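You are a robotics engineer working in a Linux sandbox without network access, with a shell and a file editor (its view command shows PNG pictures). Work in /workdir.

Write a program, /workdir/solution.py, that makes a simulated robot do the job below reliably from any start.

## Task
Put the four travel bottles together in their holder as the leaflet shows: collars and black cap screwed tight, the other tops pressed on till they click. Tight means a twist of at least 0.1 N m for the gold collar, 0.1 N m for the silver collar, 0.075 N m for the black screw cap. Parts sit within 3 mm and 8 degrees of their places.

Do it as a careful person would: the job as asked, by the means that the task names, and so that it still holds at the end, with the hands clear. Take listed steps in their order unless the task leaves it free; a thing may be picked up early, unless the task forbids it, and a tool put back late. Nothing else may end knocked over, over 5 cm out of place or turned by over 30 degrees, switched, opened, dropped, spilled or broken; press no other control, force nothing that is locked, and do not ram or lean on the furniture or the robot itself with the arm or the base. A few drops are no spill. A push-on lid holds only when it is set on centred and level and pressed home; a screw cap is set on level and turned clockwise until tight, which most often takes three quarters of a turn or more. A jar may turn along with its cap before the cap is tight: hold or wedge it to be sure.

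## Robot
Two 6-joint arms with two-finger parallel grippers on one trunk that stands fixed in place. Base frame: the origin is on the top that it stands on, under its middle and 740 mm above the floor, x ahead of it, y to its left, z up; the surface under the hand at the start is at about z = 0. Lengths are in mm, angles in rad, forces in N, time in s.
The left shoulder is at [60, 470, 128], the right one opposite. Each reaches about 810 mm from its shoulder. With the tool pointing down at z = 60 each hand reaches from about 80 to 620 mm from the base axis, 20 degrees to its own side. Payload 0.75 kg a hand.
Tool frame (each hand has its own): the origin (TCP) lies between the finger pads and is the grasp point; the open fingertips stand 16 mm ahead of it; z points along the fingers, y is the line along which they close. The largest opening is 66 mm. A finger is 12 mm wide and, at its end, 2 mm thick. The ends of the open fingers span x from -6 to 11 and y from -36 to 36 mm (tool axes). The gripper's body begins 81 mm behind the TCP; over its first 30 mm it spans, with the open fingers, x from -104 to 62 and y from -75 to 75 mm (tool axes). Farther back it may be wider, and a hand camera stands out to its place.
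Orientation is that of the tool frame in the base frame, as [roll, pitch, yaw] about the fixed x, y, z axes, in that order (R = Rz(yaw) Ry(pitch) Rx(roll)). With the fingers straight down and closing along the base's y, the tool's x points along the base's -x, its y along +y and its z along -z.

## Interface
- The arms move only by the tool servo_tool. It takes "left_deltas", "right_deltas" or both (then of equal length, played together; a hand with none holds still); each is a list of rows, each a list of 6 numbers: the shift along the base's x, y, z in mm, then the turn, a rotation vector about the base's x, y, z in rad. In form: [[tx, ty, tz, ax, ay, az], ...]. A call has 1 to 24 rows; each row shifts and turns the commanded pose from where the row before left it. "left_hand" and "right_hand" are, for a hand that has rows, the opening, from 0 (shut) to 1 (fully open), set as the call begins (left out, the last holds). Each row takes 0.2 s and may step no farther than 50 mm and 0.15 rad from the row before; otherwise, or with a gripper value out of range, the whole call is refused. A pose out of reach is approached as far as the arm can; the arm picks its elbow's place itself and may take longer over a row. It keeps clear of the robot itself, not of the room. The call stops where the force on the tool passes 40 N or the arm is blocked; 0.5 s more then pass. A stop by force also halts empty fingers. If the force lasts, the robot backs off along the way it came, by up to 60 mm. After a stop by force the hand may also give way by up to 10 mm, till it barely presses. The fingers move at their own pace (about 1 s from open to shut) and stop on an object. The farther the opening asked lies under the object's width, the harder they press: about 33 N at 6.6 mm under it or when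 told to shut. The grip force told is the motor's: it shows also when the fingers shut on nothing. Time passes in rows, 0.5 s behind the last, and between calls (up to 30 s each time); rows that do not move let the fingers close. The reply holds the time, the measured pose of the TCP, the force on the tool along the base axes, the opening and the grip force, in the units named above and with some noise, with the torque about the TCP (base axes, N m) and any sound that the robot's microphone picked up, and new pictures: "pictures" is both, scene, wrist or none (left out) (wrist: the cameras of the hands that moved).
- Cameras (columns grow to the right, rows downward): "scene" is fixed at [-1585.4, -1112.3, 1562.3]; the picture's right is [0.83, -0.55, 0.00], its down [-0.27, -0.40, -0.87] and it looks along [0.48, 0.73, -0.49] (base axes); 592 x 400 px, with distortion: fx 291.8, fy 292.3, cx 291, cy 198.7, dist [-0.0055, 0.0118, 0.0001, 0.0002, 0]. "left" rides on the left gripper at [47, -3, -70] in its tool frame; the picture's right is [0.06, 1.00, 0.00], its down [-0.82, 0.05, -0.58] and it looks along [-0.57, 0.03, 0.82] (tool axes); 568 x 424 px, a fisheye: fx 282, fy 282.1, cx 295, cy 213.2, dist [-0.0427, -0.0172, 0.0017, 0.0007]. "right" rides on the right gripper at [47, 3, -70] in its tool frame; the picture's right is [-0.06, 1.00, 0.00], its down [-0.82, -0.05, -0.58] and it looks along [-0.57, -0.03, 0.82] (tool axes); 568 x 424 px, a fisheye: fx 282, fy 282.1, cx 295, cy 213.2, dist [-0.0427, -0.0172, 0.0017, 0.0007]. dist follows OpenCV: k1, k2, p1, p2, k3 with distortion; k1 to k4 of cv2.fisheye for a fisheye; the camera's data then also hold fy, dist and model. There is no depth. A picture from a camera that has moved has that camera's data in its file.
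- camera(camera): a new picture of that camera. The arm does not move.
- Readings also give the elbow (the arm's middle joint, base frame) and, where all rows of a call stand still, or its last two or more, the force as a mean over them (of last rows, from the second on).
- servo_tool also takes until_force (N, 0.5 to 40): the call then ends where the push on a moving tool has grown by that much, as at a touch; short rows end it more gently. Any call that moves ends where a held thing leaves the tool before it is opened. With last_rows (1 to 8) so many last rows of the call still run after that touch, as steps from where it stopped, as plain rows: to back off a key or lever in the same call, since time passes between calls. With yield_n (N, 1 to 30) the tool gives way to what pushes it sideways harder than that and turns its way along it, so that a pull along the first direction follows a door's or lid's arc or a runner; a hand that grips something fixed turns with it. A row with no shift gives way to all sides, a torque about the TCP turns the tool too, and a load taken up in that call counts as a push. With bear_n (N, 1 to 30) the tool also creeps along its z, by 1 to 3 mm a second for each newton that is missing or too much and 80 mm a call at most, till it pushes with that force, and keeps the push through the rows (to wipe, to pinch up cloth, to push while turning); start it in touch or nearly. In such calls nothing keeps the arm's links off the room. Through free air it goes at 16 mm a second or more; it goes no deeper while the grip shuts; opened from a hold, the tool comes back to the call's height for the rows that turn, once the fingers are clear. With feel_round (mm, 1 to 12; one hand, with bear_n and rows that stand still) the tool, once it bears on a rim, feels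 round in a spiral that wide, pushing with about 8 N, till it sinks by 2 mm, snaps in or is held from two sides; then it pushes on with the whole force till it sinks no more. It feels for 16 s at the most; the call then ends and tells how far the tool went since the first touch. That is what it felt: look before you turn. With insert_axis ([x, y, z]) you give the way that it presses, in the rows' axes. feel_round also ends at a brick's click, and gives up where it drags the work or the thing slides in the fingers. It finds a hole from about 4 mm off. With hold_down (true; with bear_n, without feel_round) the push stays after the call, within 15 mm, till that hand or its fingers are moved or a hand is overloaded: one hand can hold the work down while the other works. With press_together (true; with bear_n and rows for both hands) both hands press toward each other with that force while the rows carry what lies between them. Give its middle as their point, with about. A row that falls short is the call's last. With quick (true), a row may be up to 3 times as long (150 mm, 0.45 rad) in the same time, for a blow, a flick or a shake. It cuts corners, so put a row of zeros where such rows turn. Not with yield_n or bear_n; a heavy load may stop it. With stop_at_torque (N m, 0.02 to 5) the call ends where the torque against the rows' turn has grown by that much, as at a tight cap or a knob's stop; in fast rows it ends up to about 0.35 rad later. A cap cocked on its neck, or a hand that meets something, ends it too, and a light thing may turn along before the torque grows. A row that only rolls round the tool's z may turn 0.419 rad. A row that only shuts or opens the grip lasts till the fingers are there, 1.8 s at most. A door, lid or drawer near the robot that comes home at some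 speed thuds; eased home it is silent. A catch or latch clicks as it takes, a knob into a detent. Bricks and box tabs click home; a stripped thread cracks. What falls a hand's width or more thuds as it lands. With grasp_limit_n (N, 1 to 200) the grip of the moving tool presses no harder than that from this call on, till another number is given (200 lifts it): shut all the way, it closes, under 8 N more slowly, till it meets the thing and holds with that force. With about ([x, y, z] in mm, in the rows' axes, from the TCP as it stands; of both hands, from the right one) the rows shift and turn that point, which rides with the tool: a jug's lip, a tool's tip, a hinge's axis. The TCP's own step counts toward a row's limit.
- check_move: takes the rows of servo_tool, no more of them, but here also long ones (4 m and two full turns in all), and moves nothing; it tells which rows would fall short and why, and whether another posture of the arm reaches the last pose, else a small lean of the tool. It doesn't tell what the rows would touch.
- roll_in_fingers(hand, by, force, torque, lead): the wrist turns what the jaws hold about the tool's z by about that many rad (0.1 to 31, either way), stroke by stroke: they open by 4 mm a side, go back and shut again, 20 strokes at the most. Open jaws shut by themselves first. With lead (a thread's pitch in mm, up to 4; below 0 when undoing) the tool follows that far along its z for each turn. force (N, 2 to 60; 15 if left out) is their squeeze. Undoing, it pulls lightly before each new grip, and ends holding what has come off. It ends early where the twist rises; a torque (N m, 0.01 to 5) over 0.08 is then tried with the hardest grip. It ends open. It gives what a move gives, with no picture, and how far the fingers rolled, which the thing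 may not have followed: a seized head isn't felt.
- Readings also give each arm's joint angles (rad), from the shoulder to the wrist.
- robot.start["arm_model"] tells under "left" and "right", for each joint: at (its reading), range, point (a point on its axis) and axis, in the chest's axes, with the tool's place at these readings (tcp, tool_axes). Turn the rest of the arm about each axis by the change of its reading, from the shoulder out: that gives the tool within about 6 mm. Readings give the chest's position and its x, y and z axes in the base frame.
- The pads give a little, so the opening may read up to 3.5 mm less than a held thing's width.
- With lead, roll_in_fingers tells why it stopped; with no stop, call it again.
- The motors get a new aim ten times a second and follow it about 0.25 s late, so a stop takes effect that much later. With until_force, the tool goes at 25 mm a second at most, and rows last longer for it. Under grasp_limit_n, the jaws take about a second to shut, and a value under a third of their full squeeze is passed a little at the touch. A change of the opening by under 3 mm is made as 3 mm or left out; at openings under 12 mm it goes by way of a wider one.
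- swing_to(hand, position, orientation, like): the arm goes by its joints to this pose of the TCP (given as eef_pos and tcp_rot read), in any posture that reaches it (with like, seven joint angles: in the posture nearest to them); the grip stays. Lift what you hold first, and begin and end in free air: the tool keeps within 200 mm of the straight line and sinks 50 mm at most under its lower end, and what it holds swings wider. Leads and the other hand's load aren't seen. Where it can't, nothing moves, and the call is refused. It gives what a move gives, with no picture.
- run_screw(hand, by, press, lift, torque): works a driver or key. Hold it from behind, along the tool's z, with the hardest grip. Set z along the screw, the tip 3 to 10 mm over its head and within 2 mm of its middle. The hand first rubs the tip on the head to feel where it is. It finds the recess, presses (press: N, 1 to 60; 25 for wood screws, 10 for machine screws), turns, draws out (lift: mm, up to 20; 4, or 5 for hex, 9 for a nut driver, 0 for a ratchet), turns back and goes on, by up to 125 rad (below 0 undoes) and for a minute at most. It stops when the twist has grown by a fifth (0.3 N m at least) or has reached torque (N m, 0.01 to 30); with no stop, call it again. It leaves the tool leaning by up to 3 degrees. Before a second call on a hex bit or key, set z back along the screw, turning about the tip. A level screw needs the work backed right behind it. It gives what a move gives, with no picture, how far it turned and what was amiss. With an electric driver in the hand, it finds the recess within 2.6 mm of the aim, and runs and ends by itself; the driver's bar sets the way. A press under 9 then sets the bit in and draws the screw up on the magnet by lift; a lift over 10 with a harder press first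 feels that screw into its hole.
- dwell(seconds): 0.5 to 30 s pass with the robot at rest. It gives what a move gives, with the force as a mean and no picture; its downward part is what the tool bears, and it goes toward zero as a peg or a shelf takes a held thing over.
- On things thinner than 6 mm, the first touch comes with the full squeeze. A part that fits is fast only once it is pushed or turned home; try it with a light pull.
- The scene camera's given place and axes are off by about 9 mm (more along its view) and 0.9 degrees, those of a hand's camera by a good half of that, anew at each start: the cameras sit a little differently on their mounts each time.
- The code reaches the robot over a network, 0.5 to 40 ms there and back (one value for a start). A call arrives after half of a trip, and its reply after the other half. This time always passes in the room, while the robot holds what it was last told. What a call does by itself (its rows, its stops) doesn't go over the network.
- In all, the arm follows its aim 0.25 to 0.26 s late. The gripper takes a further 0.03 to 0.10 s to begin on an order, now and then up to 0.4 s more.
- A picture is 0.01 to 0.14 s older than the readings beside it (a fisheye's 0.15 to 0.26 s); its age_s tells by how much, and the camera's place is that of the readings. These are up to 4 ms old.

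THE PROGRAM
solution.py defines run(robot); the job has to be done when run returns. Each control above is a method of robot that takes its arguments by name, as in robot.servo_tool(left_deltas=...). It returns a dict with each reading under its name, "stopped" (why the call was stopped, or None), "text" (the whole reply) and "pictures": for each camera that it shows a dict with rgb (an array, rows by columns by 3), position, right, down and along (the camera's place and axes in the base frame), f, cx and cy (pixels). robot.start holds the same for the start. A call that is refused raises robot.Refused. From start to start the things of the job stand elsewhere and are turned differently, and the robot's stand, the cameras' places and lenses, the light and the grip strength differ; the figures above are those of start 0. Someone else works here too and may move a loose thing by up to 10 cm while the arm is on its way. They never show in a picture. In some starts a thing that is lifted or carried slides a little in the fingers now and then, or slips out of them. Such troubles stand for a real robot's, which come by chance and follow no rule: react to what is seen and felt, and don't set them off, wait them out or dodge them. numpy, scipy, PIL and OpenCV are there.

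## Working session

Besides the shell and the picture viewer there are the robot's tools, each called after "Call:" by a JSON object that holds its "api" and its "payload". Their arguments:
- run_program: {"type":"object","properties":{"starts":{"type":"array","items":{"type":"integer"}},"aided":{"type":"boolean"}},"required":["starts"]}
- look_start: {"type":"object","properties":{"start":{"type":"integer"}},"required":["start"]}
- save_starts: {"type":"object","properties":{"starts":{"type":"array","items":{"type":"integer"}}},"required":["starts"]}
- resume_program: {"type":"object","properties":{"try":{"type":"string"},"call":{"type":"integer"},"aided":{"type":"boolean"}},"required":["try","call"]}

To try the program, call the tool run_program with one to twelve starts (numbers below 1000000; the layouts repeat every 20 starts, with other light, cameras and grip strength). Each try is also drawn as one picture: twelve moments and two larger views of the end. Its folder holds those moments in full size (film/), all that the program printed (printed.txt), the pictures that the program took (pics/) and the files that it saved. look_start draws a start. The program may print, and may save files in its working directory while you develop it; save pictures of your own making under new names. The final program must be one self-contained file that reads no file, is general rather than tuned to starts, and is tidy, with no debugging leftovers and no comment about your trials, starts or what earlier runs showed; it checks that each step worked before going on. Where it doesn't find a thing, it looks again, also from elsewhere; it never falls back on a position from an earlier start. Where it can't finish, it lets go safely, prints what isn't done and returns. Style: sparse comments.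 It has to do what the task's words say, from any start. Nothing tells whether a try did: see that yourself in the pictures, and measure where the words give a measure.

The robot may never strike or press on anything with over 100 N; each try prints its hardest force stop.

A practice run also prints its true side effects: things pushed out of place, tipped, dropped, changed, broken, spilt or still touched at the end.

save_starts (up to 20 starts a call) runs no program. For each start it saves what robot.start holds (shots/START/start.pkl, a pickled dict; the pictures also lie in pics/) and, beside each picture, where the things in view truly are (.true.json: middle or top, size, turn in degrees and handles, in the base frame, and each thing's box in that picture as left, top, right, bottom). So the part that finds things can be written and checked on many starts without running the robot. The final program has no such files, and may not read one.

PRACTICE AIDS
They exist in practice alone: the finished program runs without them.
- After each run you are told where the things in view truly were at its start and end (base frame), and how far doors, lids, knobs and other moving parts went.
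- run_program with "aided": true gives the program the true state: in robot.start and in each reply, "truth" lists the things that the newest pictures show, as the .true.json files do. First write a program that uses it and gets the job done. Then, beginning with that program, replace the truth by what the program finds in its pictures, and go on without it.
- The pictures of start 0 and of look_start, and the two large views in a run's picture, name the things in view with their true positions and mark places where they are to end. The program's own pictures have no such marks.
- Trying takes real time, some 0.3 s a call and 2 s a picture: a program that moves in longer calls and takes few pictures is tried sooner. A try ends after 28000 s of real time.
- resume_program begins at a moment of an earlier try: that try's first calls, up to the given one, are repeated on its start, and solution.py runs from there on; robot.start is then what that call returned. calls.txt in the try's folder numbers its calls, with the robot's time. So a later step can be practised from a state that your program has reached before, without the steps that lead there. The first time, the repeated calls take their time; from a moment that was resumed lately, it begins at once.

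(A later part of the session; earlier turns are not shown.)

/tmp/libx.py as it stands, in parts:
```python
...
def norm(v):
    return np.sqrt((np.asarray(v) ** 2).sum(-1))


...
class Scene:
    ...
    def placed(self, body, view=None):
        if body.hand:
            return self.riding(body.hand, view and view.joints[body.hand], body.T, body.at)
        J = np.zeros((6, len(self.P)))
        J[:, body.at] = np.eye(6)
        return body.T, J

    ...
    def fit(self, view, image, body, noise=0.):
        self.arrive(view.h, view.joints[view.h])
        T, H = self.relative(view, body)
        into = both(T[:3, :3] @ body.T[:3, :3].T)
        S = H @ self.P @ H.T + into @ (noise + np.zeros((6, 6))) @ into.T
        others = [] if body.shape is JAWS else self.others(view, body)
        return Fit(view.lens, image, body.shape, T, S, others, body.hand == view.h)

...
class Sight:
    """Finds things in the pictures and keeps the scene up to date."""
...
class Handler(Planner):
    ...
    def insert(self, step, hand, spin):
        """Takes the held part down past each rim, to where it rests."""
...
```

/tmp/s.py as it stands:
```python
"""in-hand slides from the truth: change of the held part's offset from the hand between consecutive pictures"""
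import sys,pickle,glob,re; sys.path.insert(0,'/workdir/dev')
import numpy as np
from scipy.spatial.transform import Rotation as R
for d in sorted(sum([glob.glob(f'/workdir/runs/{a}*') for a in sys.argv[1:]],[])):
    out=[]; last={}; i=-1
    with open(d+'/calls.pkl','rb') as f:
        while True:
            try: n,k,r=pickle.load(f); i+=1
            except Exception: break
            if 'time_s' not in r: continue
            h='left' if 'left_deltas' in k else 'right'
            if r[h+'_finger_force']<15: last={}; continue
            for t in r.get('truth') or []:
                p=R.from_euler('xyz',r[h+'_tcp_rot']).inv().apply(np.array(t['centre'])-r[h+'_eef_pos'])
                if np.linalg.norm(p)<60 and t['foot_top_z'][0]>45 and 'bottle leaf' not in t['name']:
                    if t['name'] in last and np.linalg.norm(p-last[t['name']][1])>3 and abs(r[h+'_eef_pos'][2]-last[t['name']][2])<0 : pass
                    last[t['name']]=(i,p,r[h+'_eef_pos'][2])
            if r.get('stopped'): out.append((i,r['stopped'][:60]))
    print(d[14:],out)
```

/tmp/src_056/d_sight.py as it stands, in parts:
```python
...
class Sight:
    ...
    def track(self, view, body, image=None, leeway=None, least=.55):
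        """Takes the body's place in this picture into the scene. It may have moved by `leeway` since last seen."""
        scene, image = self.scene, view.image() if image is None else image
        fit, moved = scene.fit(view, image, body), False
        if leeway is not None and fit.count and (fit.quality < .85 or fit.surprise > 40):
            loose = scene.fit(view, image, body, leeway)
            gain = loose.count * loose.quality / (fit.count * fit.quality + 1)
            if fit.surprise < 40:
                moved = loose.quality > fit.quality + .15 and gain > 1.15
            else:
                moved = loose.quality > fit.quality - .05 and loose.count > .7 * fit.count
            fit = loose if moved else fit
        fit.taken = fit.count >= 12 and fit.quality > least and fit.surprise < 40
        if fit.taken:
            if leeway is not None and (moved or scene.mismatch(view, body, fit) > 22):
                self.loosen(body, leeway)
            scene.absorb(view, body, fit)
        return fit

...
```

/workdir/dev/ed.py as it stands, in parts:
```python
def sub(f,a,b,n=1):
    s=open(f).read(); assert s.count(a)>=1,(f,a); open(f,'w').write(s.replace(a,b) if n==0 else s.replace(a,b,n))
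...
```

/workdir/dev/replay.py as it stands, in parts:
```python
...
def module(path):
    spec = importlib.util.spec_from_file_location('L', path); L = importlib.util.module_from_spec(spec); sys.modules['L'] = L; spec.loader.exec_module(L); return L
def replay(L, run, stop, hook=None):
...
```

```bash
cd /workdir; cat src/j_handle.py
```

```text
# ---------------------------------------------------------------- handling one part

PECKS = (0, 0), (0, 0), (1, 0), (-1, 0), (0, 1), (0, -1), (2, 0), (-2, 0), (0, 2), (0, -2), (3, 0), (-3, 0)
FULL_TURN, TIGHT = 10., .1


class Handler(Planner):
    grip, bumped = None, False

    def leeways(self, part):
        """How far the part may have moved unnoticed: likely, and at most."""
        if part.hand:
            doubt = part.doubt(part.T, (2, .3, 2), (.7, 6 if self.bumped else 1.2, 3 * part.square), PAD)
        elif part.on is self.sight.holder:
            doubt = spread((.7, .7, .3), (1.2, 1.2, 2))
        elif part.on is self.sight.rack:
            doubt = part.doubt(part.T, (1, 1, 2), (1, 1, 0))
        elif part.on:
            return [spread((.2, .2, 1.5), 0)]
        else:
            doubt = part.doubt(part.T, (2, 2, .2), (0, 0, 5 * (part.square or part.stance == LYING)))
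        return doubt, 9 * doubt

    def observe(self, view, *focus):
        """Updates the scene from the view; tells which of the parts in focus were seen."""
        sight, image = self.sight, view.image()
        if view.openings[view.h] > STROKE - .5:
            sight.track(view, self.scene.jaws[view.h], image)
        sight.take_bearings(view, image)
        return [any(sight.track(view, part, image, leeway, least).taken
                    for leeway, least in zip(self.leeways(part), (.5, .6))) for part in focus]

    def stack(self, step):
        """The step's bottle and what is on it."""
        return [p for p in self.parts.values() if p.on and (step.bottle or step.name) in (p.name, p.on.name)]

    def watch(self, step, view):
        """Observes the step's part along with what it goes onto; true if the part was seen."""
        part, eye = self.parts[step.name], self.scene.camera(view)[0][:3, 3]
        near = [p for p in self.stack(step) if p is not part and norm(p.middle - eye) < 220]
        return self.observe(view, *near, part)[-1]

    def likeness(self, step, view, shift):
        """How well the view agrees with the step's bottle, and all on it, having moved by that much."""
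        memo, image, stack = self.scene.memo(), view.image(), self.stack(step)
        for part in stack:
            part.T = shifted(part.T, shift)
        fits = [self.scene.fit(view, image, part, part.doubt(part.T, (.7, .7, 1), 1)) for part in stack]
        self.scene.restore(memo)
        return sum(fit.quality - fit.surprise / 60 for fit in fits)

    def jostled(self, step):
        """A touched bottle may have shifted in its pocket."""
        bottle = self.parts[step.bottle or step.name]
        if bottle.on:
            self.sight.loosen(bottle, spread((.6, .6, 0), (0, 0, 1)))

    def hover(self, hand, tool, least, opening):
        """The lowest posture above the tool pose that has room all round."""
        found = None
        for z in range(int(least), int(least) + 100, 12):
            q = self.scene.joints_for(hand.h, shifted(tool, z * UP))
            found = found if q is None else q
            if q is None or hand.gap_at(q, opening) > 11:
                break
        if found is None:
            raise Trouble('out of reach')
        return found

    def roomy(self, part, tool, most=18):
        """The widest opening, up to that much over the part's width, that leaves the fingers room."""
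        widths = np.minimum(STROKE, self.grip.width + np.arange(most, 7, -10 / 3))
        return next((w for w in widths if self.room.gap(tool, w, [part], floor=6) > 3), widths[-1])

    def check_hold(self, hand):
        if not self.grip.holds(hand.opening, 1):
            raise Trouble('not in the fingers')

    def come_to(self, step, h, grip, spin, opening=None):
        """Brings the hand over the part, looking as it goes. Gives the hand and its goal."""
        part, hand, self.grip = self.parts[step.name], self.use(h), grip

        def goal(z=0.):
            tool = part.T @ pose(rz(spin)) @ inv(grip.T)
            lowest = apply(tool, fingers_apart(2 * grip.width))[:, 2].min()
            return shifted(tool, (z + max(0, .5 - lowest)) * UP)

        planned, opening = goal(), opening or self.roomy(part, goal())
        hand.travel(self.hover(hand, planned, 30, opening), opening, look=True)
        for height in (part.height - grip.at + 9 if part.stance == UPRIGHT else part.width / 2 + 10, None):
            seen = self.watch(step, hand.view())
            part.shown |= seen
            if not seen and not height and part.on is not self.base(step):
                raise Lost(part)
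            if norm(twist_to(planned, goal()) / [9, 9, 9, .25, .25, .25]) > 1:
                raise Trouble('not as it was')
            if height:
                hand.move(goal(height), look=True)
        return hand, goal

    def take(self, step, h, grip, spin):
        part, (hand, goal) = self.parts[step.name], self.come_to(step, h, grip, spin)
        opening = hand.opening
        hand.ease(goal(), speed=.2)
        hand.settle(goal())
        if hand.miss(goal(), PAD)[2] > -4.5:
            hand.grip(0, 6)
        if not grip.holds(hand.opening):
            hand.grip(opening)
            hand.rise(40)
            raise Lost(part) if part.on is self.base(step) and not self.in_place(step) else Trouble('missed')
        self.scene.put_in_hand(part, h, 0.)
        self.sight.loosen(part, part.doubt(part.T, (.3, 1.5, .3), (2, 1, 1), PAD))
        heights = (grip.at,) if abs(grip.T[1, 2]) > .5 else (grip.at - 10, grip.at + 10)
        self.scene.know(part, np.array([carry_over(z * part.T[:3, 2])[1] for z in heights]),
                        -np.array([apply(part.T, [0, 0, z])[1] for z in heights]), [.3] * len(heights))
        part.on, self.bumped = None, False
        return hand

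    def release(self, part, hand):
        """Opens wide, since a thin wall can cling to a finger."""
        hand.push(0, 1)
        hand.grip(self.roomy(part, hand.tool, 48), 2)
        self.scene.let_go(part, 0.)

    def set_down(self, part, hand, T):
        """A part that wouldn't fit may lie otherwise than was thought, so it has to be found afresh."""
        def goal(z):
            return shifted(T @ inv(part.T), z * UP)

        hand.travel(self.hover(hand, goal(0), 20, hand.opening), look=True)
        self.check_hold(hand)
        self.observe(hand.view(), part)
        hand.move(goal(4))
        hand.ease(goal(0), free=False)
        hand.push(4, 2)
        self.check_hold(hand)
        self.release(part, hand)
        self.scene.put(part, T, part.doubt(T, (3, 3, .2), (.2, .2, 4)))
        hand.rise(40, look=True)
        if part.tries and part.name in ENDS_ALIKE or not self.observe(hand.view(), part)[0]:
            raise Lost(part)
        part.tries = 0

    def sunk(self, hand, goal, point=PAD):
        """Whether the held part gets below the goal, if need be with a light push."""
        if hand.miss(goal, point)[2] < 0:
            hand.push(5, 3)
        return hand.miss(goal, point)[2] >= 0

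    def peck(self, step, hand, goal, gate, ahead, across):
        """Aims the held part a little aside and lowers it; false where it lands on the rim."""
        part, left = self.parts[step.name], unit(hand.tool[:3, 1] * [1, 1, 0])
        point = apply(part.T, [0, 0, min(step.gates[0] - gate, self.grip.at)])
        aside = across * left + ahead * cross(left, UP)
        depth = max(gate - 7, step.rest - 2 * (not step.shallow))
        for _ in range(6 if step.shallow else 1):
            hand.ease(shifted(goal(gate + 4), aside), point, .2, look=True, free=False)
            self.check_hold(hand)
            self.watch(step, hand.view())
            hand.settle(shifted(goal(gate + 4), aside), point, .9, 2)
            hand.ease(shifted(goal(depth), aside), point, .1, free=False)
            if norm(hand.miss(shifted(goal(depth), aside), point)[:2]) < .8:
                break
        self.jostled(step)
        self.bumped = not self.sunk(hand, goal(max(gate - 4, step.rest + 3)), point)
        return not self.bumped

    def insert(self, step, hand, spin):
        """Takes the held part down past each rim, to where it rests."""
        part = self.parts[step.name]

        def goal(z):
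            return shifted(self.target(step) @ pose(rz(spin)) @ inv(part.T), z * UP)

        hand.travel(self.hover(hand, goal(0), step.gates[0] + 18, hand.opening), look=True)
        self.check_hold(hand)
        self.watch(step, hand.view())
        self.link.heard = ''
        if all(any(self.peck(step, hand, goal, gate, *aside) for aside in PECKS) for gate in step.gates):
            if step.shallow:
                hand.push(6, 3)
            else:
                hand.rise(hand.miss(goal(step.rest - 2), PAD)[2], speed=.12, free=False)
            if self.sunk(hand, goal(step.rest + 2)) or self.sunk(hand, goal(step.rest + 5)):
                return
        hand.rise(hand.miss(goal(step.gates[0] + 15), PAD)[2], speed=.2, free=False)
        raise Trouble('will not go in')

    def press(self, hand, forces, travel):
        """Bears down harder and harder till the part clicks, or the hand has sunk that far."""
        lowest = hand.tool[2, 3] - travel
        for force in forces:
            if 'snap' in self.link.heard or hand.tool[2, 3] < lowest or not hand.push(force, 3):
                break
        return 'snap' in self.link.heard

    def stroke(self, step, hand):
        """Turns the gripped part by small steps as far as the wrist goes; true once the twist shows it is tight."""
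        part, side, gripped = self.parts[step.name], SIDE[hand.h], hand.opening
        twists, over, line = part.twists, 0, hand.arm.q
        while side * hand.arm.q[5] < 2.7 and hand.opening > gripped - 1.5:
            running = np.median(twists) if len(twists) > 3 else .15
            roll = .06 if twists and twists[-1] > running + .06 else .2
            if not hand.push(4, 2, roll, line, still=0):
                break
            part.turned += roll
            twists.append(self.link.reply[hand.h + '_moment'][2])
            excess = twists[-1] - running - TIGHT
            over = over + 1 + (excess > .06) if excess > .01 else 0
            if over >= 4:
                hand.push(0, 1, -.05)
                part.stalls += 1
                return part.turned > .7 * FULL_TURN or part.stalls > 2
        return False

    def seat(self, step):
        """Notes the part as sitting on its place."""
        part, base = self.parts[step.name], self.base(step)
        turn = round(math.atan2(*(inv(base.T) @ part.T)[1::-1, 0]) / (math.pi / 2)) * math.pi / 2
        above = 0 if part.fast else step.rest * max(0, 1 - part.turned / FULL_TURN)
        noise = spread((.6, .6, .1), (.2, .2, 2)) if part.square else spread((.3, .3, 1), (.5, .5, 0))
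        self.scene.put_on(part, base, inv(base.T) @ self.target(step) @ pose(rz(turn), above * UP), noise)
        part.on = base

    def in_place(self, step):
        """Looks for the part on its place from the side."""
        view = self.look_at(self.parts[step.name].middle, np.arange(-90, 91, 30) * DEG)
        return bool(view) and self.watch(step, view)

    def leave(self, step, hand):
        """Lets go of the part on its place, and looks how it sits."""
        part = self.parts[step.name]
        if part.hand:
            self.release(part, hand)
        self.seat(step)
        self.jostled(step)
        hand.rise(35, look=True)
        attached = step.screwed or part.pinched.any() or 'snap' in self.link.heard
        part.shown = self.watch(step, hand.view())
        if not (part.shown or attached or self.in_place(step)):
            raise Lost(part)
```

```bash
cd /workdir; cat src/k_job.py
```

```text
# ---------------------------------------------------------------- the job

class Job(Handler):
    surveys, in_doubt = 0, False

    def check_end(self, part):
        """From afar a part's two ends can look alike: looks closely which is which."""
        headings, slopes, distance = np.arange(-90, 91, 30) * DEG, (35, 20), 140
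        if part.stance == LYING:
            mouth = (part.shape.edges[:, 13] == RIM).any()
            headings = (np.array([0, 180, 20, -20, 160, 200]) + 90 * (not mouth)) * DEG + math.atan2(*part.T[1::-1, 2])
            slopes, distance = (50, 35) if mouth else (20, 35, 10), 125
        view = self.look_at(part.middle, headings, distance, slopes) or self.look_at(part.middle, headings, 175, slopes)
        if view:
            self.observe(view)
            self.sight.tell_ends(view, part)
            if not self.observe(view, part)[0]:
                raise Lost(part)
            part.sure = True

    def glance(self, point, headings, distance):
        view = self.look_at(point, np.array(headings) * DEG, distance, (20, 35))
        if view:
            self.observe(view)
        return [view] if view else []

    def survey_anew(self):
        self.surveys += 1
        return self.survey(NEAR + OUTER, self.surveys)

    def seek(self, part, views=()):
        """Looks round where the part last was, then everywhere, and closely at whatever may be it."""
        views, last, checked = list(views), part.hint, []
        rounds = [(-15, 0, 15), (-70, -50, -30), (30, 50, 70)] * (last is not None) + [None]

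        def shown_in(pictures, least=.7):
            return bool(pictures) and self.sight.find(part, Search(self.scene, pictures), part.stances, least)

        part.hint = last if views else None
        while True:
            if part.hint is not None and len(checked) < 4 and all(norm(part.hint - spot) > 15 for spot in checked):
                checked.append(part.hint)
                new = self.glance(part.hint, (-90, -60, -30), 160) + self.glance(part.hint, (10, 40, 70, 100), 160)
                if shown_in(new):
                    return True
            elif rounds:
                headings = rounds.pop(0)
                new = self.glance(last * [1, 1, 0], headings, 240) if headings else self.survey_anew()
            else:
                return shown_in(views, .62)
            views += new
            if shown_in(views):
                return True

    def locate(self, views, disturbed):
        """Finds the parts whose places aren't known: all in these views first, then one by one."""
        search, lost = Search(self.scene, views), [part for part in self.parts.values() if part.T is None]
        for part in lost:
            self.sight.find(part, search, part.stances if disturbed else [] if part.name in HANGS else [part.usual], .7)
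        for part in lost:
            if part.T is None:
                self.seek(part, views)

    def take_stock(self):
        """Finds the fixtures and all the parts."""
        sight, views = self.sight, []
        for change in (0, 3, 2):
            views += self.survey(NEAR, change)
            if (sight.holder.T is not None or sight.calibrate(views)) and sight.sketch(sight.rack, views):
                break
        if sight.holder.T is None:
            raise Trouble('the holder is not to be seen')
        self.room.background = [(BACKGROUND, pose(p=sight.holder.T[:3, 3]))]
        sight.sketch(sight.leaflet, views)
        for change in (0, 3, 2):
            outer, sight.rack.T = self.survey(OUTER, change), None
            for view in outer:
                self.observe(view)
            views += outer
            if sight.find_rack(views):
                break
        else:
            raise Trouble('the rack is not to be seen')
        if sight.leaflet.T is None:
            sight.sketch(sight.leaflet, views)
        self.locate(views, False)

    def take_stock_again(self):
        """A part that fell may have knocked others, or two may have been mixed up."""
        views = self.survey_anew()
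        for view in views:
            self.observe(view)
        for part in self.loose_parts():
            if not self.sight.is_there(part, views):
                part.lose(part.T)
        self.locate(views, True)

    def loose_parts(self):
        return [part for part in self.parts.values() if part.T is not None and not part.on and not part.hand]

    def fetch(self, step):
        """Picks the part up; if it is hemmed in, a neighbour instead."""
        part = self.parts[step.name]
        if part.ends_in_doubt:
            self.check_end(part)
        near = [other for other in self.loose_parts() if other is not part and norm(other.middle - part.middle) < 90]
        for other in [part] + sorted(near, key=lambda other: norm(other.middle - part.middle)):
            lift, grasp = self.lift(other), self.plan(STEP_OF[other.name])
            if grasp:
                return self.take(STEP_OF[other.name], *grasp).rise(lift, free=False)
        raise Lost(part, 'no way to grip it')

    def deliver(self, step):
        part = self.parts[step.name]
        hand = self.hands[part.hand]
        self.check_hold(hand)
        reluctance = 8 * (part.tries + part.ends_in_doubt) + step.slant_cost(part.T)
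        place, spin = self.destination(step, self.grip.width, reluctance)
        if place.onward:
            return self.set_down(part, hand, place.T @ pose(rz(spin)))
        part.tries += 1
        self.insert(step, hand, spin)
        plumb = hand.tool[2, 2] < PLUMB
        if step.shallow and plumb:
            return self.press_or_lift(step, hand, .5)
        if step.rest and not step.screwed:
            part.fast = self.press(hand, (10, 16, 22) if plumb else (), step.rest + 2)
        self.leave(step, hand)

    def screw(self, step):
        hand = self.take(step, *self.approach(step, [step.grips[0]], wound=True))
        self.parts[step.name].fast = self.stroke(step, hand)
        self.leave(step, hand)

    def click(self, step):
        """Presses the part home with the fingertips, unless it is narrow and isn't seen to stand there."""
        part, self.link.heard = self.parts[step.name], ''
        hand, goal = self.come_to(step, *self.approach(step, step.pushes), opening=step.pushes[0].width)
        part.pressed = True
        if part.shown or part.width > 25:
            hand.ease(goal(4))
            hand.settle(goal(4), height=2)
            hand.ease(goal(-1.5), speed=.1, free=False)
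            part.fast = self.press(hand, (10, 16, 22, 28), step.rest + 6)
            hand.push(0, 1)
            self.leave(step, hand)

    def askew(self, step):
        return step.rest and self.base(step).T[2, 2] < math.cos(2.5 * DEG)

    def straighten(self, step):
        """Frees a bottle that has jammed aslant in its pocket, by its top."""
        part, bottle = self.parts[step.name], STEP_OF[step.bottle]
        hand = self.take(step, *self.approach(step, step.from_above))
        T = self.scene.placed(part)[0]
        level = pose(turn_onto(T[:3, 2], UP) @ T[:3, :3], self.target(bottle)[:3, 3] + step.seat * UP) @ inv(part.T)
        hand.ease(shifted(level, 3 * UP), free=False)
        hand.settle(shifted(level, 3 * UP))
        hand.ease(level, free=False)
        for other in STEPS:
            if self.parts[other.name] in self.stack(step):
                self.seat(other)
        self.leave(step, hand)

    def tug(self, step):
        """Grips a part that gave no click, to press it again."""
        self.link.heard = ''
        self.press_or_lift(step, self.take(step, *self.approach(step, step.from_above)), step.rest + 2)

    def press_or_lift(self, step, hand, travel):
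        """Presses the gripped part on that far; failing a click, lifts it to see whether its bottle comes along.

        It may hold only because it is jammed aslant, so it has to do so again after a crosswise grip has righted it.
        """
        part = self.parts[step.name]
        part.fast = self.press(hand, (10, 16, 22, 28), travel)
        if part.fast:
            return self.leave(step, hand)
        hand.push(0, 1)
        low = hand.tool
        hand.rise(14, speed=.15, look=True, free=False)
        view = hand.view()
        holds = self.likeness(step, view, hand.tool[:3, 3] - low[:3, 3]) > self.likeness(step, view, 0)
        part.pressed, part.fast, part.pinched = holds and part.pressed, holds and part.pinched.any(), holds * low[:3, 1]
        if holds:
            hand.ease(low, free=False)
            hand.push(5, 2)
            self.leave(step, hand)
        else:
            part.tries += 1
            self.bumped = True
            self.jostled(step)
            hand.rise(step.gates[0] + 10, free=False)

    def recover(self, trouble):
        hand = self.hands[self.active]
        lost = trouble.part if isinstance(trouble, Lost) else None
        if hand.held and not self.grip.holds(hand.opening, 1):
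            lost, self.in_doubt = hand.held, True
        if lost and lost.on is self.sight.rack:
            self.in_doubt = True
            for part in self.sight.borne_by(lost.on):
                part.lose(part.T)
        elif lost:
            lost.lose(self.scene.placed(lost)[0])
        hand.mishaps.append(hand.bound_for)
        if isinstance(trouble, Blocked):
            hand.arm.forget_aim()
        if not hand.held:
            hand.grip(STROKE if hand.tool[2, 3] > 150 else hand.opening + 8)
        if isinstance(trouble, Blocked):
            hand.arm.run([hand.raised(hand.arm.q, 30)], .3, free=False)

    def carry_out(self, step):
        part, troubles, straightened, placed = self.parts[step.name], 0, 0, None
        self.due = step
        for hand in self.hands.values():
            hand.mishaps.clear()
        for _ in range(40):
            held = self.hands[self.active].held
            part.home = shifted(self.target(step), step.rest * UP), self.base(step)
            try:
                if held:
                    placed = None
                    self.deliver(STEP_OF[held.name])
                elif self.in_doubt:
                    self.in_doubt = False
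                    self.take_stock_again()
                elif part.T is None:
                    if not self.seek(part):
                        if placed is None:
                            troubles += 2
                            raise Trouble('not found')
                        part.T, part.pressed = placed, True
                        self.seat(step)
                elif part.on is not self.base(step):
                    self.fetch(step)
                elif step.screwed and not part.fast:
                    self.screw(step)
                elif step.rest and not part.fast and (part.pressed or step.pointed):
                    self.tug(step)
                elif step.rest and not part.fast:
                    self.click(step)
                elif self.askew(step) and straightened < 2:
                    straightened += 1
                    self.straighten(step)
                else:
                    return
            except Trouble as trouble:
                troubles += 1
                placed = part.T if part.on is self.base(step) else placed
                self.recover(trouble)
                if troubles > 8:
                    raise
        raise Trouble('too many tries')

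    def lay_down(self, hand):
        """Lowers the held part right where it is until it touches, and lets go."""
        part = hand.held
        lowest = apply(self.scene.placed(part)[0], part.shape.corners)[:, 2].min()
        hand.rise(-lowest, speed=.1, free=False, until_force=12)
        self.release(part, hand)
        hand.rise(50)

    def withdraw(self):
        """Sets down whatever is held, and parks the hand."""
        hand, self.due = self.hands[self.active], None
        for attempt in range(4):
            try:
                if hand.held and attempt < 2:
                    self.deliver(STEP_OF[hand.held.name])
                elif hand.held:
                    self.lay_down(hand)
                return hand.travel(station(hand.h, *PARKED), STROKE)
            except Trouble as trouble:
                self.recover(trouble)
        hand.grip(STROKE)


def run(robot):
    job, open_steps = Job(robot), list(STEPS)
    try:
        job.take_stock()
        while open_steps:
            job.carry_out(open_steps[0])
            open_steps.pop(0)
    except Exception as trouble:
        print(f'Stopped ({trouble}). Not in place: ' + ', '.join(step.name for step in open_steps))
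    job.withdraw()
```

```bash
cd /workdir; cat /tmp/k1.py; cat dev/replay.py | head -60; cat dev/verdict.py; cat build.py
```

```text
import sys; sys.path.insert(0,'/workdir/dev')
from at import *
import glob
src='\n\n'.join(open(f).read() for f in sorted(glob.glob('/tmp/src_%s/*.py'%sys.argv[4]))); open('/tmp/libx.py','w').write(src)
L=module('/tmp/libx.py'); run,lo,hi=sys.argv[1],int(sys.argv[2]),int(sys.argv[3]); tp=[]
f0=L.Sight.track
def track(s,view,body,image=None,leeway=None,least=.55):
    a=s.scene.placed(body)[0][:3,3].copy(); r=f0(s,view,body,image,leeway,least)
    if tp[0].n>=lo: T=s.scene.placed(body)[0]; print(tp[0].n,view.h[0],body.name,r.taken,'%.2f'%r.quality,r.count,'%.0f'%r.surprise,a.round(1),T[:3,3].round(1),'%.1f'%np.degrees(np.arccos(T[2,2])),s.holder.T[:2,3].round(1))
    return r
L.Sight.track=track
replay(L,run,hi,tp.append)
"""replay(run, libfile, stop): runs the job on the recorded replies; returns at call `stop`"""
import sys, pickle, importlib.util, numpy as np
np.set_printoptions(precision=2,suppress=True,linewidth=200)
class Done(BaseException): pass
class Tape:
    Refused = type('Refused', (Exception,), {})
    def __init__(s, run, stop):
        s.f = open(f'/workdir/runs/{run}/calls.pkl', 'rb'); s.start = pickle.load(s.f)[2]; s.n = 0; s.stop = stop; s.off = None
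    def __getattr__(s, name):
        def call(**k):
            if s.n >= s.stop: raise Done
            try: n, kk, r = pickle.load(s.f)
            except EOFError: raise Done
            s.n += 1
            if s.off is None and (n != name or set(k) != set(kk) or any(np.shape(k[x]) != np.shape(kk[x]) or abs(np.array(k[x]) - kk[x]).max() > .05 for x in k if 'deltas' in x)):
                s.off = s.n; print('diverged at', s.n)
            return r
        return call
def module(path):
    spec = importlib.util.spec_from_file_location('L', path); L = importlib.util.module_from_spec(spec); sys.modules['L'] = L; spec.loader.exec_module(L); return L
def replay(L, run, stop, hook=None):
    tape = Tape(run, stop); jobs = []; init = L.Job.__init__
    def keep(s, r): init(s, r); jobs.append(s)
    L.Job.__init__ = keep
    if hook: hook(tape)
    try: L.run(tape)
    except Done: pass
    L.Job.__init__ = init
    return jobs[0]
"""verdict.py PATTERN: last true pose of each part against its place"""
import sys, glob, os, pickle, re, numpy as np
Z={'spray bottle':8,'dropper bottle':8,'roller bottle':8,'dabber bottle':8,'spray pump':20.5,'pipette':18.5,'roller ball':74,'glass stopper':20,'gold collar':73,'silver collar':67,'black screw cap':72,'spray head':99,'red bulb':81,'blue cap':75}
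B={'spray pump':0,'pipette':1,'roller ball':2,'glass stopper':3,'gold collar':0,'silver collar':1,'black screw cap':2,'spray head':0,'red bulb':1,'blue cap':0}; N=list(Z)
for d in sorted(glob.glob('/workdir/runs/'+sys.argv[1]+'*')):
    f=open(d+'/calls.pkl','rb'); T={}; E={}; snaps=0; other=[]
    while True:
        try: r=pickle.load(f)[2]
        except EOFError: break
        now={t['name']:t for t in r.get('truth') or []}; T.update(now)
        for l in r.get('text','').splitlines():
            if l.startswith('heard'):
                snaps+='snap' in l
                if 'snap' not in l: other.append(l[7:30])
        for n,t in now.items():
            if n in Z: E[n]=(round(float(np.hypot(*np.subtract(t['centre'],T[N[B[n]]]['centre'])[:2])),1) if n in B and N[B[n]] in T else 0, t['foot_top_z'][0]-Z[n], t['tilt'])
    out=open(d+'/out.txt').read()
    print(os.path.basename(d),'DONE' if 'ALL DONE' in out else 'FAIL','snaps',snaps,'worst',np.abs(list(E.values())).max(0),{n:e for n,e in E.items() if e[0]>2 or abs(e[1])>1.6 or e[2]>3},re.findall(r'stroke True \d+ ([\d.]+)rad',out),other,re.findall(r'TROUBLE (\w+\([^)]*\))',out))
import sys, glob
src = '\n\n'.join(open(f).read() for f in sorted(glob.glob('/workdir/src/*.py')))
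open('/workdir/dev/lib.py', 'w').write(src)
if len(sys.argv) > 1:
    src += '\n\n' + open('/workdir/dev/harness.py').read() + '\n\n' + open(sys.argv[1]).read()
open('/workdir/solution.py', 'w').write(src)
```

```bash
cd /workdir; cat > /tmp/k2.py <<'E'
import sys; sys.path.insert(0,'/workdir/dev')
from at import *
import glob
src='\n\n'.join(open(f).read() for f in sorted(glob.glob('/tmp/src_056/*.py'))); p='/tmp/libx_%s.py'%sys.argv[1]; open(p,'w').write(src)
L=module(p); run=sys.argv[1]; tp=[]; N=[0,0]
f0=L.Sight.track
def track(s,view,body,image=None,leeway=None,least=.55):
    a=s.scene.placed(body)[0].copy(); r=f0(s,view,body,image,leeway,least)
    if body.hand and body.name in s.parts and r.taken:
        N[0]+=1
        if r.quality<=least+r.surprise/150:
            N[1]+=1; T=s.scene.placed(body)[0]
            print(run,tp[0].n,body.name,'%.2f'%r.quality,r.count,'%.0f'%r.surprise,least,'moved %.1f mm %.1f deg'%(np.linalg.norm(T[:3,3]-a[:3,3]),np.degrees(np.arccos(min(1,T[:3,2]@a[:3,2])))))
    return r
L.Sight.track=track
replay(L,run,9999,tp.append); print(run,N)
E
ls runs | grep ^056 | head -12 | tr '\n' ' '; cd /tmp/w/start260 && (ls /workdir/runs | grep ^056 | head -8 | timeout 560 xargs -P2 -n1 python /tmp/k2.py)
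```

```text
056_start337 056_start338 056_start340 056_start341 056_start342 056_start343 056_start344 056_start345 056_start346 056_start352 056_start355 056_start357 056_start337 [40, 0]
056_start338 [37, 0]
056_start340 [37, 0]
056_start341 [33, 0]
056_start342 [42, 0]
056_start343 [35, 0]
056_start345 [34, 0]
056_start344 511 blue cap 0.51 84 21 0.5 moved 3.7 mm 5.8 deg
056_start344 [33, 1]
```

```bash
cd /workdir; python - <<'E'
import sys; sys.path.insert(0,'dev')
from ed import *
sub('src/d_sight.py',"""        fit.taken = fit.count >= 12 and fit.quality > least and fit.surprise < 40
""","""        fit.taken = fit.count >= 12 and fit.surprise < 40 and fit.quality > least + bool(body.hand) * fit.surprise / 150
""")
E
grep -n "fit.taken =" src/d_sight.py; awk 'length>120' src/*.py; grep -n "jaws" src/*.py | head -20; grep -n "class Fit" -A14 src/*.py
```

```text
84:        fit.taken = fit.count >= 12 and fit.surprise < 40 and fit.quality > least + bool(body.hand) * fit.surprise / 150
src/b_shapes.py:101:def open_jaws(edges):
src/b_things.py:2:JAWS = open_jaws(JAW_EDGES)
src/d_scene.py:37:        self.jaws = {h: Body('jaws', JAWS) for h in HANDS}
src/d_scene.py:43:            self.jaws[h].T, self.jaws[h].hand = np.eye(4), h
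src/d_sight.py:146:        self.track_best(scene.jaws[h], views, starts)
src/j_handle.py:28:            sight.track(view, self.scene.jaws[view.h], image)
src/c_view.py:158:class Fit:
src/c_view.py-159-    """A shape's pose in the camera frame, drawn onto the edges in the picture from a guess with covariance S.
src/c_view.py-160-
src/c_view.py-161-    Besides the pose it allows for blur that widens the outline, and for a small shift and stretch of the picture.
src/c_view.py-162-    """
src/c_view.py-163-
src/c_view.py-164-    def __init__(self, lens, image, shape, guess, S, others, held=False):
src/c_view.py-165-        self.quality, self.count, self.surprise, self.T = 0., 0, 0., guess
src/c_view.py-166-        prior = np.diag(np.r_[np.zeros(6), .35, .25, .25, .002] ** 2)
src/c_view.py-167-        prior[:6, :6] = S
src/c_view.py-168-        z, blur = np.zeros(10), None
src/c_view.py-169-        for _ in range(6):
src/c_view.py-170-            self.T, at = nudged(guess, z), np.r_[z[:6], np.zeros(4)]
src/c_view.py-171-            uv, normal, J, rows, inner = outline(lens, shape, self.T, others, held)
src/c_view.py-172-            if len(uv) < 12:
```

```bash
cd /workdir; cat src/d_scene.py
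```

```text
# ---------------------------------------------------------------- where things and hands truly are

# For each arm: joint zeros, joint flex under load, base pose, camera mount, and what the model leaves out.
ZERO, FLEX, BASE, MOUNT, REST = slice(0, 6), slice(6, 10), slice(10, 16), slice(16, 22), slice(22, 28)
ARM_SIGMA = np.r_[np.array([1.5, 1.2, 1.2, 4, 1.5, 2.5, .4, .8, 1, 1]) * DEG, 3, 3, 2, [.4 * DEG] * 3,
                  5, 5, 5, [.9 * DEG] * 3, .7, .7, .7, [.2 * DEG] * 3]


def spread(shift, turn):
    """Covariance of a pose from its deviations in mm and degrees."""
    return np.diag(np.r_[np.broadcast_to(shift, 3), np.broadcast_to(turn, 3) * DEG] ** 2)


def both(R):
    return np.kron(np.eye(2), R)


class Body:
    """T is the pose on the table, or in the tool's frame while a hand holds it; None while it is lost."""

    def __init__(self, name, shape):
        self.name, self.shape, self.T, self.hand, self.at = name, shape, None, None, None


class Scene:
    """One Kalman filter over both arms' errors and all bodies' poses."""

    def __init__(self, link, bodies):
        self.link, self.bodies = link, bodies
        self.at = {h: slice(28 * i, 28 * i + 28) for i, h in enumerate(HANDS)}
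        for i, body in enumerate(bodies):
            body.at = slice(56 + 6 * i, 62 + 6 * i)
        self.x = np.zeros(56)
        self.P = np.diag(np.r_[ARM_SIGMA, ARM_SIGMA, np.zeros(6 * len(bodies))] ** 2)
        self.seen_from = {h: link.joints(h) for h in HANDS}
        self.mounts, self.grey = {}, dict.fromkeys(HANDS)
        self.jaws = {h: Body('jaws', JAWS) for h in HANDS}
        for h in HANDS:
            picture, reply = link.reply['pictures'][h], link.reply
            u, _, vt = np.linalg.svd(np.array([picture['right'], picture['down'], picture['along']]).T)
            tool = pose(Rotation.from_euler('xyz', reply[h + '_tcp_rot']).as_matrix(), reply[h + '_eef_pos'])
            self.mounts[h] = inv(tool) @ pose(u @ vt, picture['position'])
            self.jaws[h].T, self.jaws[h].hand = np.eye(4), h
            self.view(h, picture)

    def kept(self, h, q):
        moved = norm(q - self.seen_from[h])
        return math.exp(-(moved + .03 * (moved > 0)) / .4)

    def tool(self, h, q=None):
        """The true tool pose at these joint readings, and its rate with the state."""
        q = self.link.joints(h) if q is None else q
        x, load, kept = self.x[self.at[h]], gravity_load(h, q)[1:5], self.kept(h, q)
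        true = q + x[ZERO] + np.r_[0, x[FLEX] * load, 0]
        T, rates = shifted(fk(h, true), -shoulder(h)), jacobian(h, true)
        J = np.zeros((6, len(self.P)))
        J[:, self.at[h]] = np.c_[rates, rates[:, 1:5] * load, carry_over(T[:3, 3]), np.zeros((6, 6)), kept * np.eye(6)]
        return nudged(pose(rot(x[BASE][3:]), shoulder(h) + x[BASE][:3]) @ T, kept * x[REST]), J

    def joints_for(self, h, goal):
        """The readings at which the true tool stands at `goal`; None if out of reach."""
        x = self.x[self.at[h]]
        goal = shifted(inv(pose(rot(x[BASE][3:]), shoulder(h) + x[BASE][:3])) @ goal, shoulder(h))
        q = ik(h, goal)
        for _ in range(2):
            if q is None:
                return None
            true = ik(h, nudged(goal, -self.kept(h, q) * x[REST]))
            q = None if true is None else true - x[ZERO] - np.r_[0, x[FLEX] * gravity_load(h, q)[1:5], 0]
        return q if slack(q) > 0 else None

    def riding(self, h, q, T, at):
        tool, J = self.tool(h, q)
        J = carry_over(tool[:3, :3] @ T[:3, 3]) @ J
        if at:
            J[:, at] += both(tool[:3, :3])
        return tool @ T, J

    def mount(self, h):
        return nudged(self.mounts[h], self.x[self.at[h]][MOUNT])

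    def camera(self, view):
        first = self.at[view.h].start + MOUNT.start
        return self.riding(view.h, view.joints[view.h], self.mount(view.h), slice(first, first + 6))

    def placed(self, body, view=None):
        if body.hand:
            return self.riding(body.hand, view and view.joints[body.hand], body.T, body.at)
        J = np.zeros((6, len(self.P)))
        J[:, body.at] = np.eye(6)
        return body.T, J

    def relative(self, view, body):
        (C, JC), (T, JT) = self.camera(view), self.placed(body, view)
        return inv(C) @ T, both(C[:3, :3].T) @ (JT - carry_over(T[:3, 3] - C[:3, 3]) @ JC)

    def put(self, body, T, noise, J=None, hand=None):
        """Gives the body a new pose whose error is J times the state's error, plus noise."""
        J = np.zeros((6, len(self.P))) if J is None else J
        rows = J @ self.P
        own = rows @ J.T + noise
        self.P[body.at], self.P[:, body.at] = rows, rows.T
        self.P[body.at, body.at] = own
        body.T, body.hand = T, hand

    def put_on(self, body, parent, T, noise):
        J = carry_over(parent.T[:3, :3] @ T[:3, 3]) @ self.placed(parent)[1]
        self.put(body, parent.T @ T, noise, J)

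    def put_in_hand(self, body, h, noise):
        self.arrive(h, self.link.joints(h))
        (tool, JH), (T, JT) = self.tool(h), self.placed(body)
        J = both(tool[:3, :3].T) @ (JT - carry_over(T[:3, 3] - tool[:3, 3]) @ JH)
        self.put(body, inv(tool) @ T, noise, J, h)

    def let_go(self, body, noise):
        self.arrive(body.hand, self.link.joints(body.hand))
        T, J = self.placed(body)
        self.put(body, T, noise, J)

    def know(self, body, H, miss, sigma):
        """Takes in that H times a twist of the body's pose should be `miss`."""
        PH = self.P[:, body.at] @ H.T
        gain = PH @ np.linalg.inv(H @ PH[body.at] + np.diag(np.square(sigma)))
        self.move_by(gain @ miss)
        self.P = self.P - gain @ PH.T

    def arrive(self, h, q):
        kept, first = self.kept(h, q), self.at[h].start + REST.start
        rest = slice(first, first + 6)
        self.x[rest] *= kept
        self.P[rest] *= kept
        self.P[:, rest] *= kept
        self.P[rest, rest] += np.diag((1 - kept ** 2) * ARM_SIGMA[REST] ** 2)
        self.seen_from[h] = q

    def unsettle(self, h):
        self.P[self.at[h], self.at[h]][REST, REST] += spread(3, 1)

    def view(self, h, picture):
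        view = View(picture, h, {k: self.link.joints(k) for k in HANDS}, {k: self.link.opening(k) for k in HANDS})
        view.balance(self.camera(view)[0], self.grey[h])
        self.grey[h] = view.grey
        return view

    def hands_in(self, view):
        for h in HANDS:
            tool = self.tool(h, view.joints[h])[0]
            for side, shape in FINGERS.items():
                yield shape, tool @ pose(p=(0, side * view.openings[h] / 2, 0))
            if h != view.h:
                yield WRIST_PARTS, tool

    def others(self, view, body=None):
        """Everything else that can be in the way of the view, in the camera's frame."""
        into = inv(self.camera(view)[0])
        shapes = [(b.shape, self.placed(b, view)[0]) for b in self.bodies if b is not body and b.T is not None]
        return [(shape, into @ T) for shape, T in shapes + list(self.hands_in(view))]

    def fit(self, view, image, body, noise=0.):
        self.arrive(view.h, view.joints[view.h])
        T, H = self.relative(view, body)
        into = both(T[:3, :3] @ body.T[:3, :3].T)
        S = H @ self.P @ H.T + into @ (noise + np.zeros((6, 6))) @ into.T
        others = [] if body.shape is JAWS else self.others(view, body)
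        return Fit(view.lens, image, body.shape, T, S, others, body.hand == view.h)

    def move_by(self, step):
        self.x = self.x + step[:56]
        for body in self.bodies:
            if body.T is not None and step[body.at].any():
                body.T = nudged(body.T, step[body.at])

    def mismatch(self, view, body, fit):
        """Chi-square of a fit against the scene as it stands."""
        T, H = self.relative(view, body)
        A, pull = fit.information, fit.pull - fit.information @ twist_to(fit.T, T)
        return pull @ np.linalg.solve(A + A @ H @ self.P @ H.T @ A + np.linalg.inv(spread(3, 10)), pull)

    def absorb(self, view, body, fit):
        self.arrive(view.h, view.joints[view.h])
        total = np.zeros(len(self.P))
        for _ in range(4):
            T, H = self.relative(view, body)
            PH = self.P @ H.T
            gain = PH @ np.linalg.inv(np.eye(6) + fit.information @ H @ PH)
            step = gain @ (fit.pull - fit.information @ (twist_to(fit.T, T) - H @ total)) - total
            total += step
            self.move_by(step)
            if norm((H @ step)[3:]) < .01:
                break
        self.P = self.P - gain @ fit.information @ PH.T
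        self.P = (self.P + self.P.T) / 2

    def memo(self):
        return self.x.copy(), self.P.copy(), dict(self.seen_from), [(b.T, b.hand) for b in self.bodies]

    def restore(self, memo):
        self.x, self.P, self.seen_from = memo[0].copy(), memo[1].copy(), dict(memo[2])
        for body, (T, hand) in zip(self.bodies, memo[3]):
            body.T, body.hand = T, hand
```

```bash
cd /workdir; python - <<'E'
import sys; sys.path.insert(0,'dev')
from ed import *
sub('src/d_sight.py',"""        fit.taken = fit.count >= 12 and fit.surprise < 40 and fit.quality > least + bool(body.hand) * fit.surprise / 150
""","""        if body.hand and leeway is not None:
            least += fit.surprise / 150
        fit.taken = fit.count >= 12 and fit.quality > least and fit.surprise < 40
""")
E
rm -rf /tmp/src_057; cp -r src /tmp/src_057; python build.py dev/m_job.py; cd /tmp/w/start260; python - <<'E'
import sys
sys.path.insert(0,'/workdir/dev'); from replay import *; replay(module('/workdir/solution.py'),'056_start337',200)
E
tail -5 out.txt
```

```text
[175 380s]     in hand off [ 0.4 -0.   2.6] 1deg [236 153 z123 tilt1] (242 158 z123 yaw39 tilt0)
[176 381s]     in hand off [ 0.3 -0.   2.8] 1deg [236 154 z110 tilt1] (242 160 z110 yaw39 tilt1)
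[179 385s]     in hand off [0.2 0.  2.9] 1deg [235 156 z87 tilt1] (241 161 z87 yaw39 tilt1)
[184 391s]   left  [ 0.2 -0.2  5.1] (241 160 z77 yaw40 tilt0) (241 160 z8 yaw-90 tilt0)
[184 391s] gold collar take left 0 [235 155 z78 tilt1] (241 160 z77 yaw40 tilt0)
```

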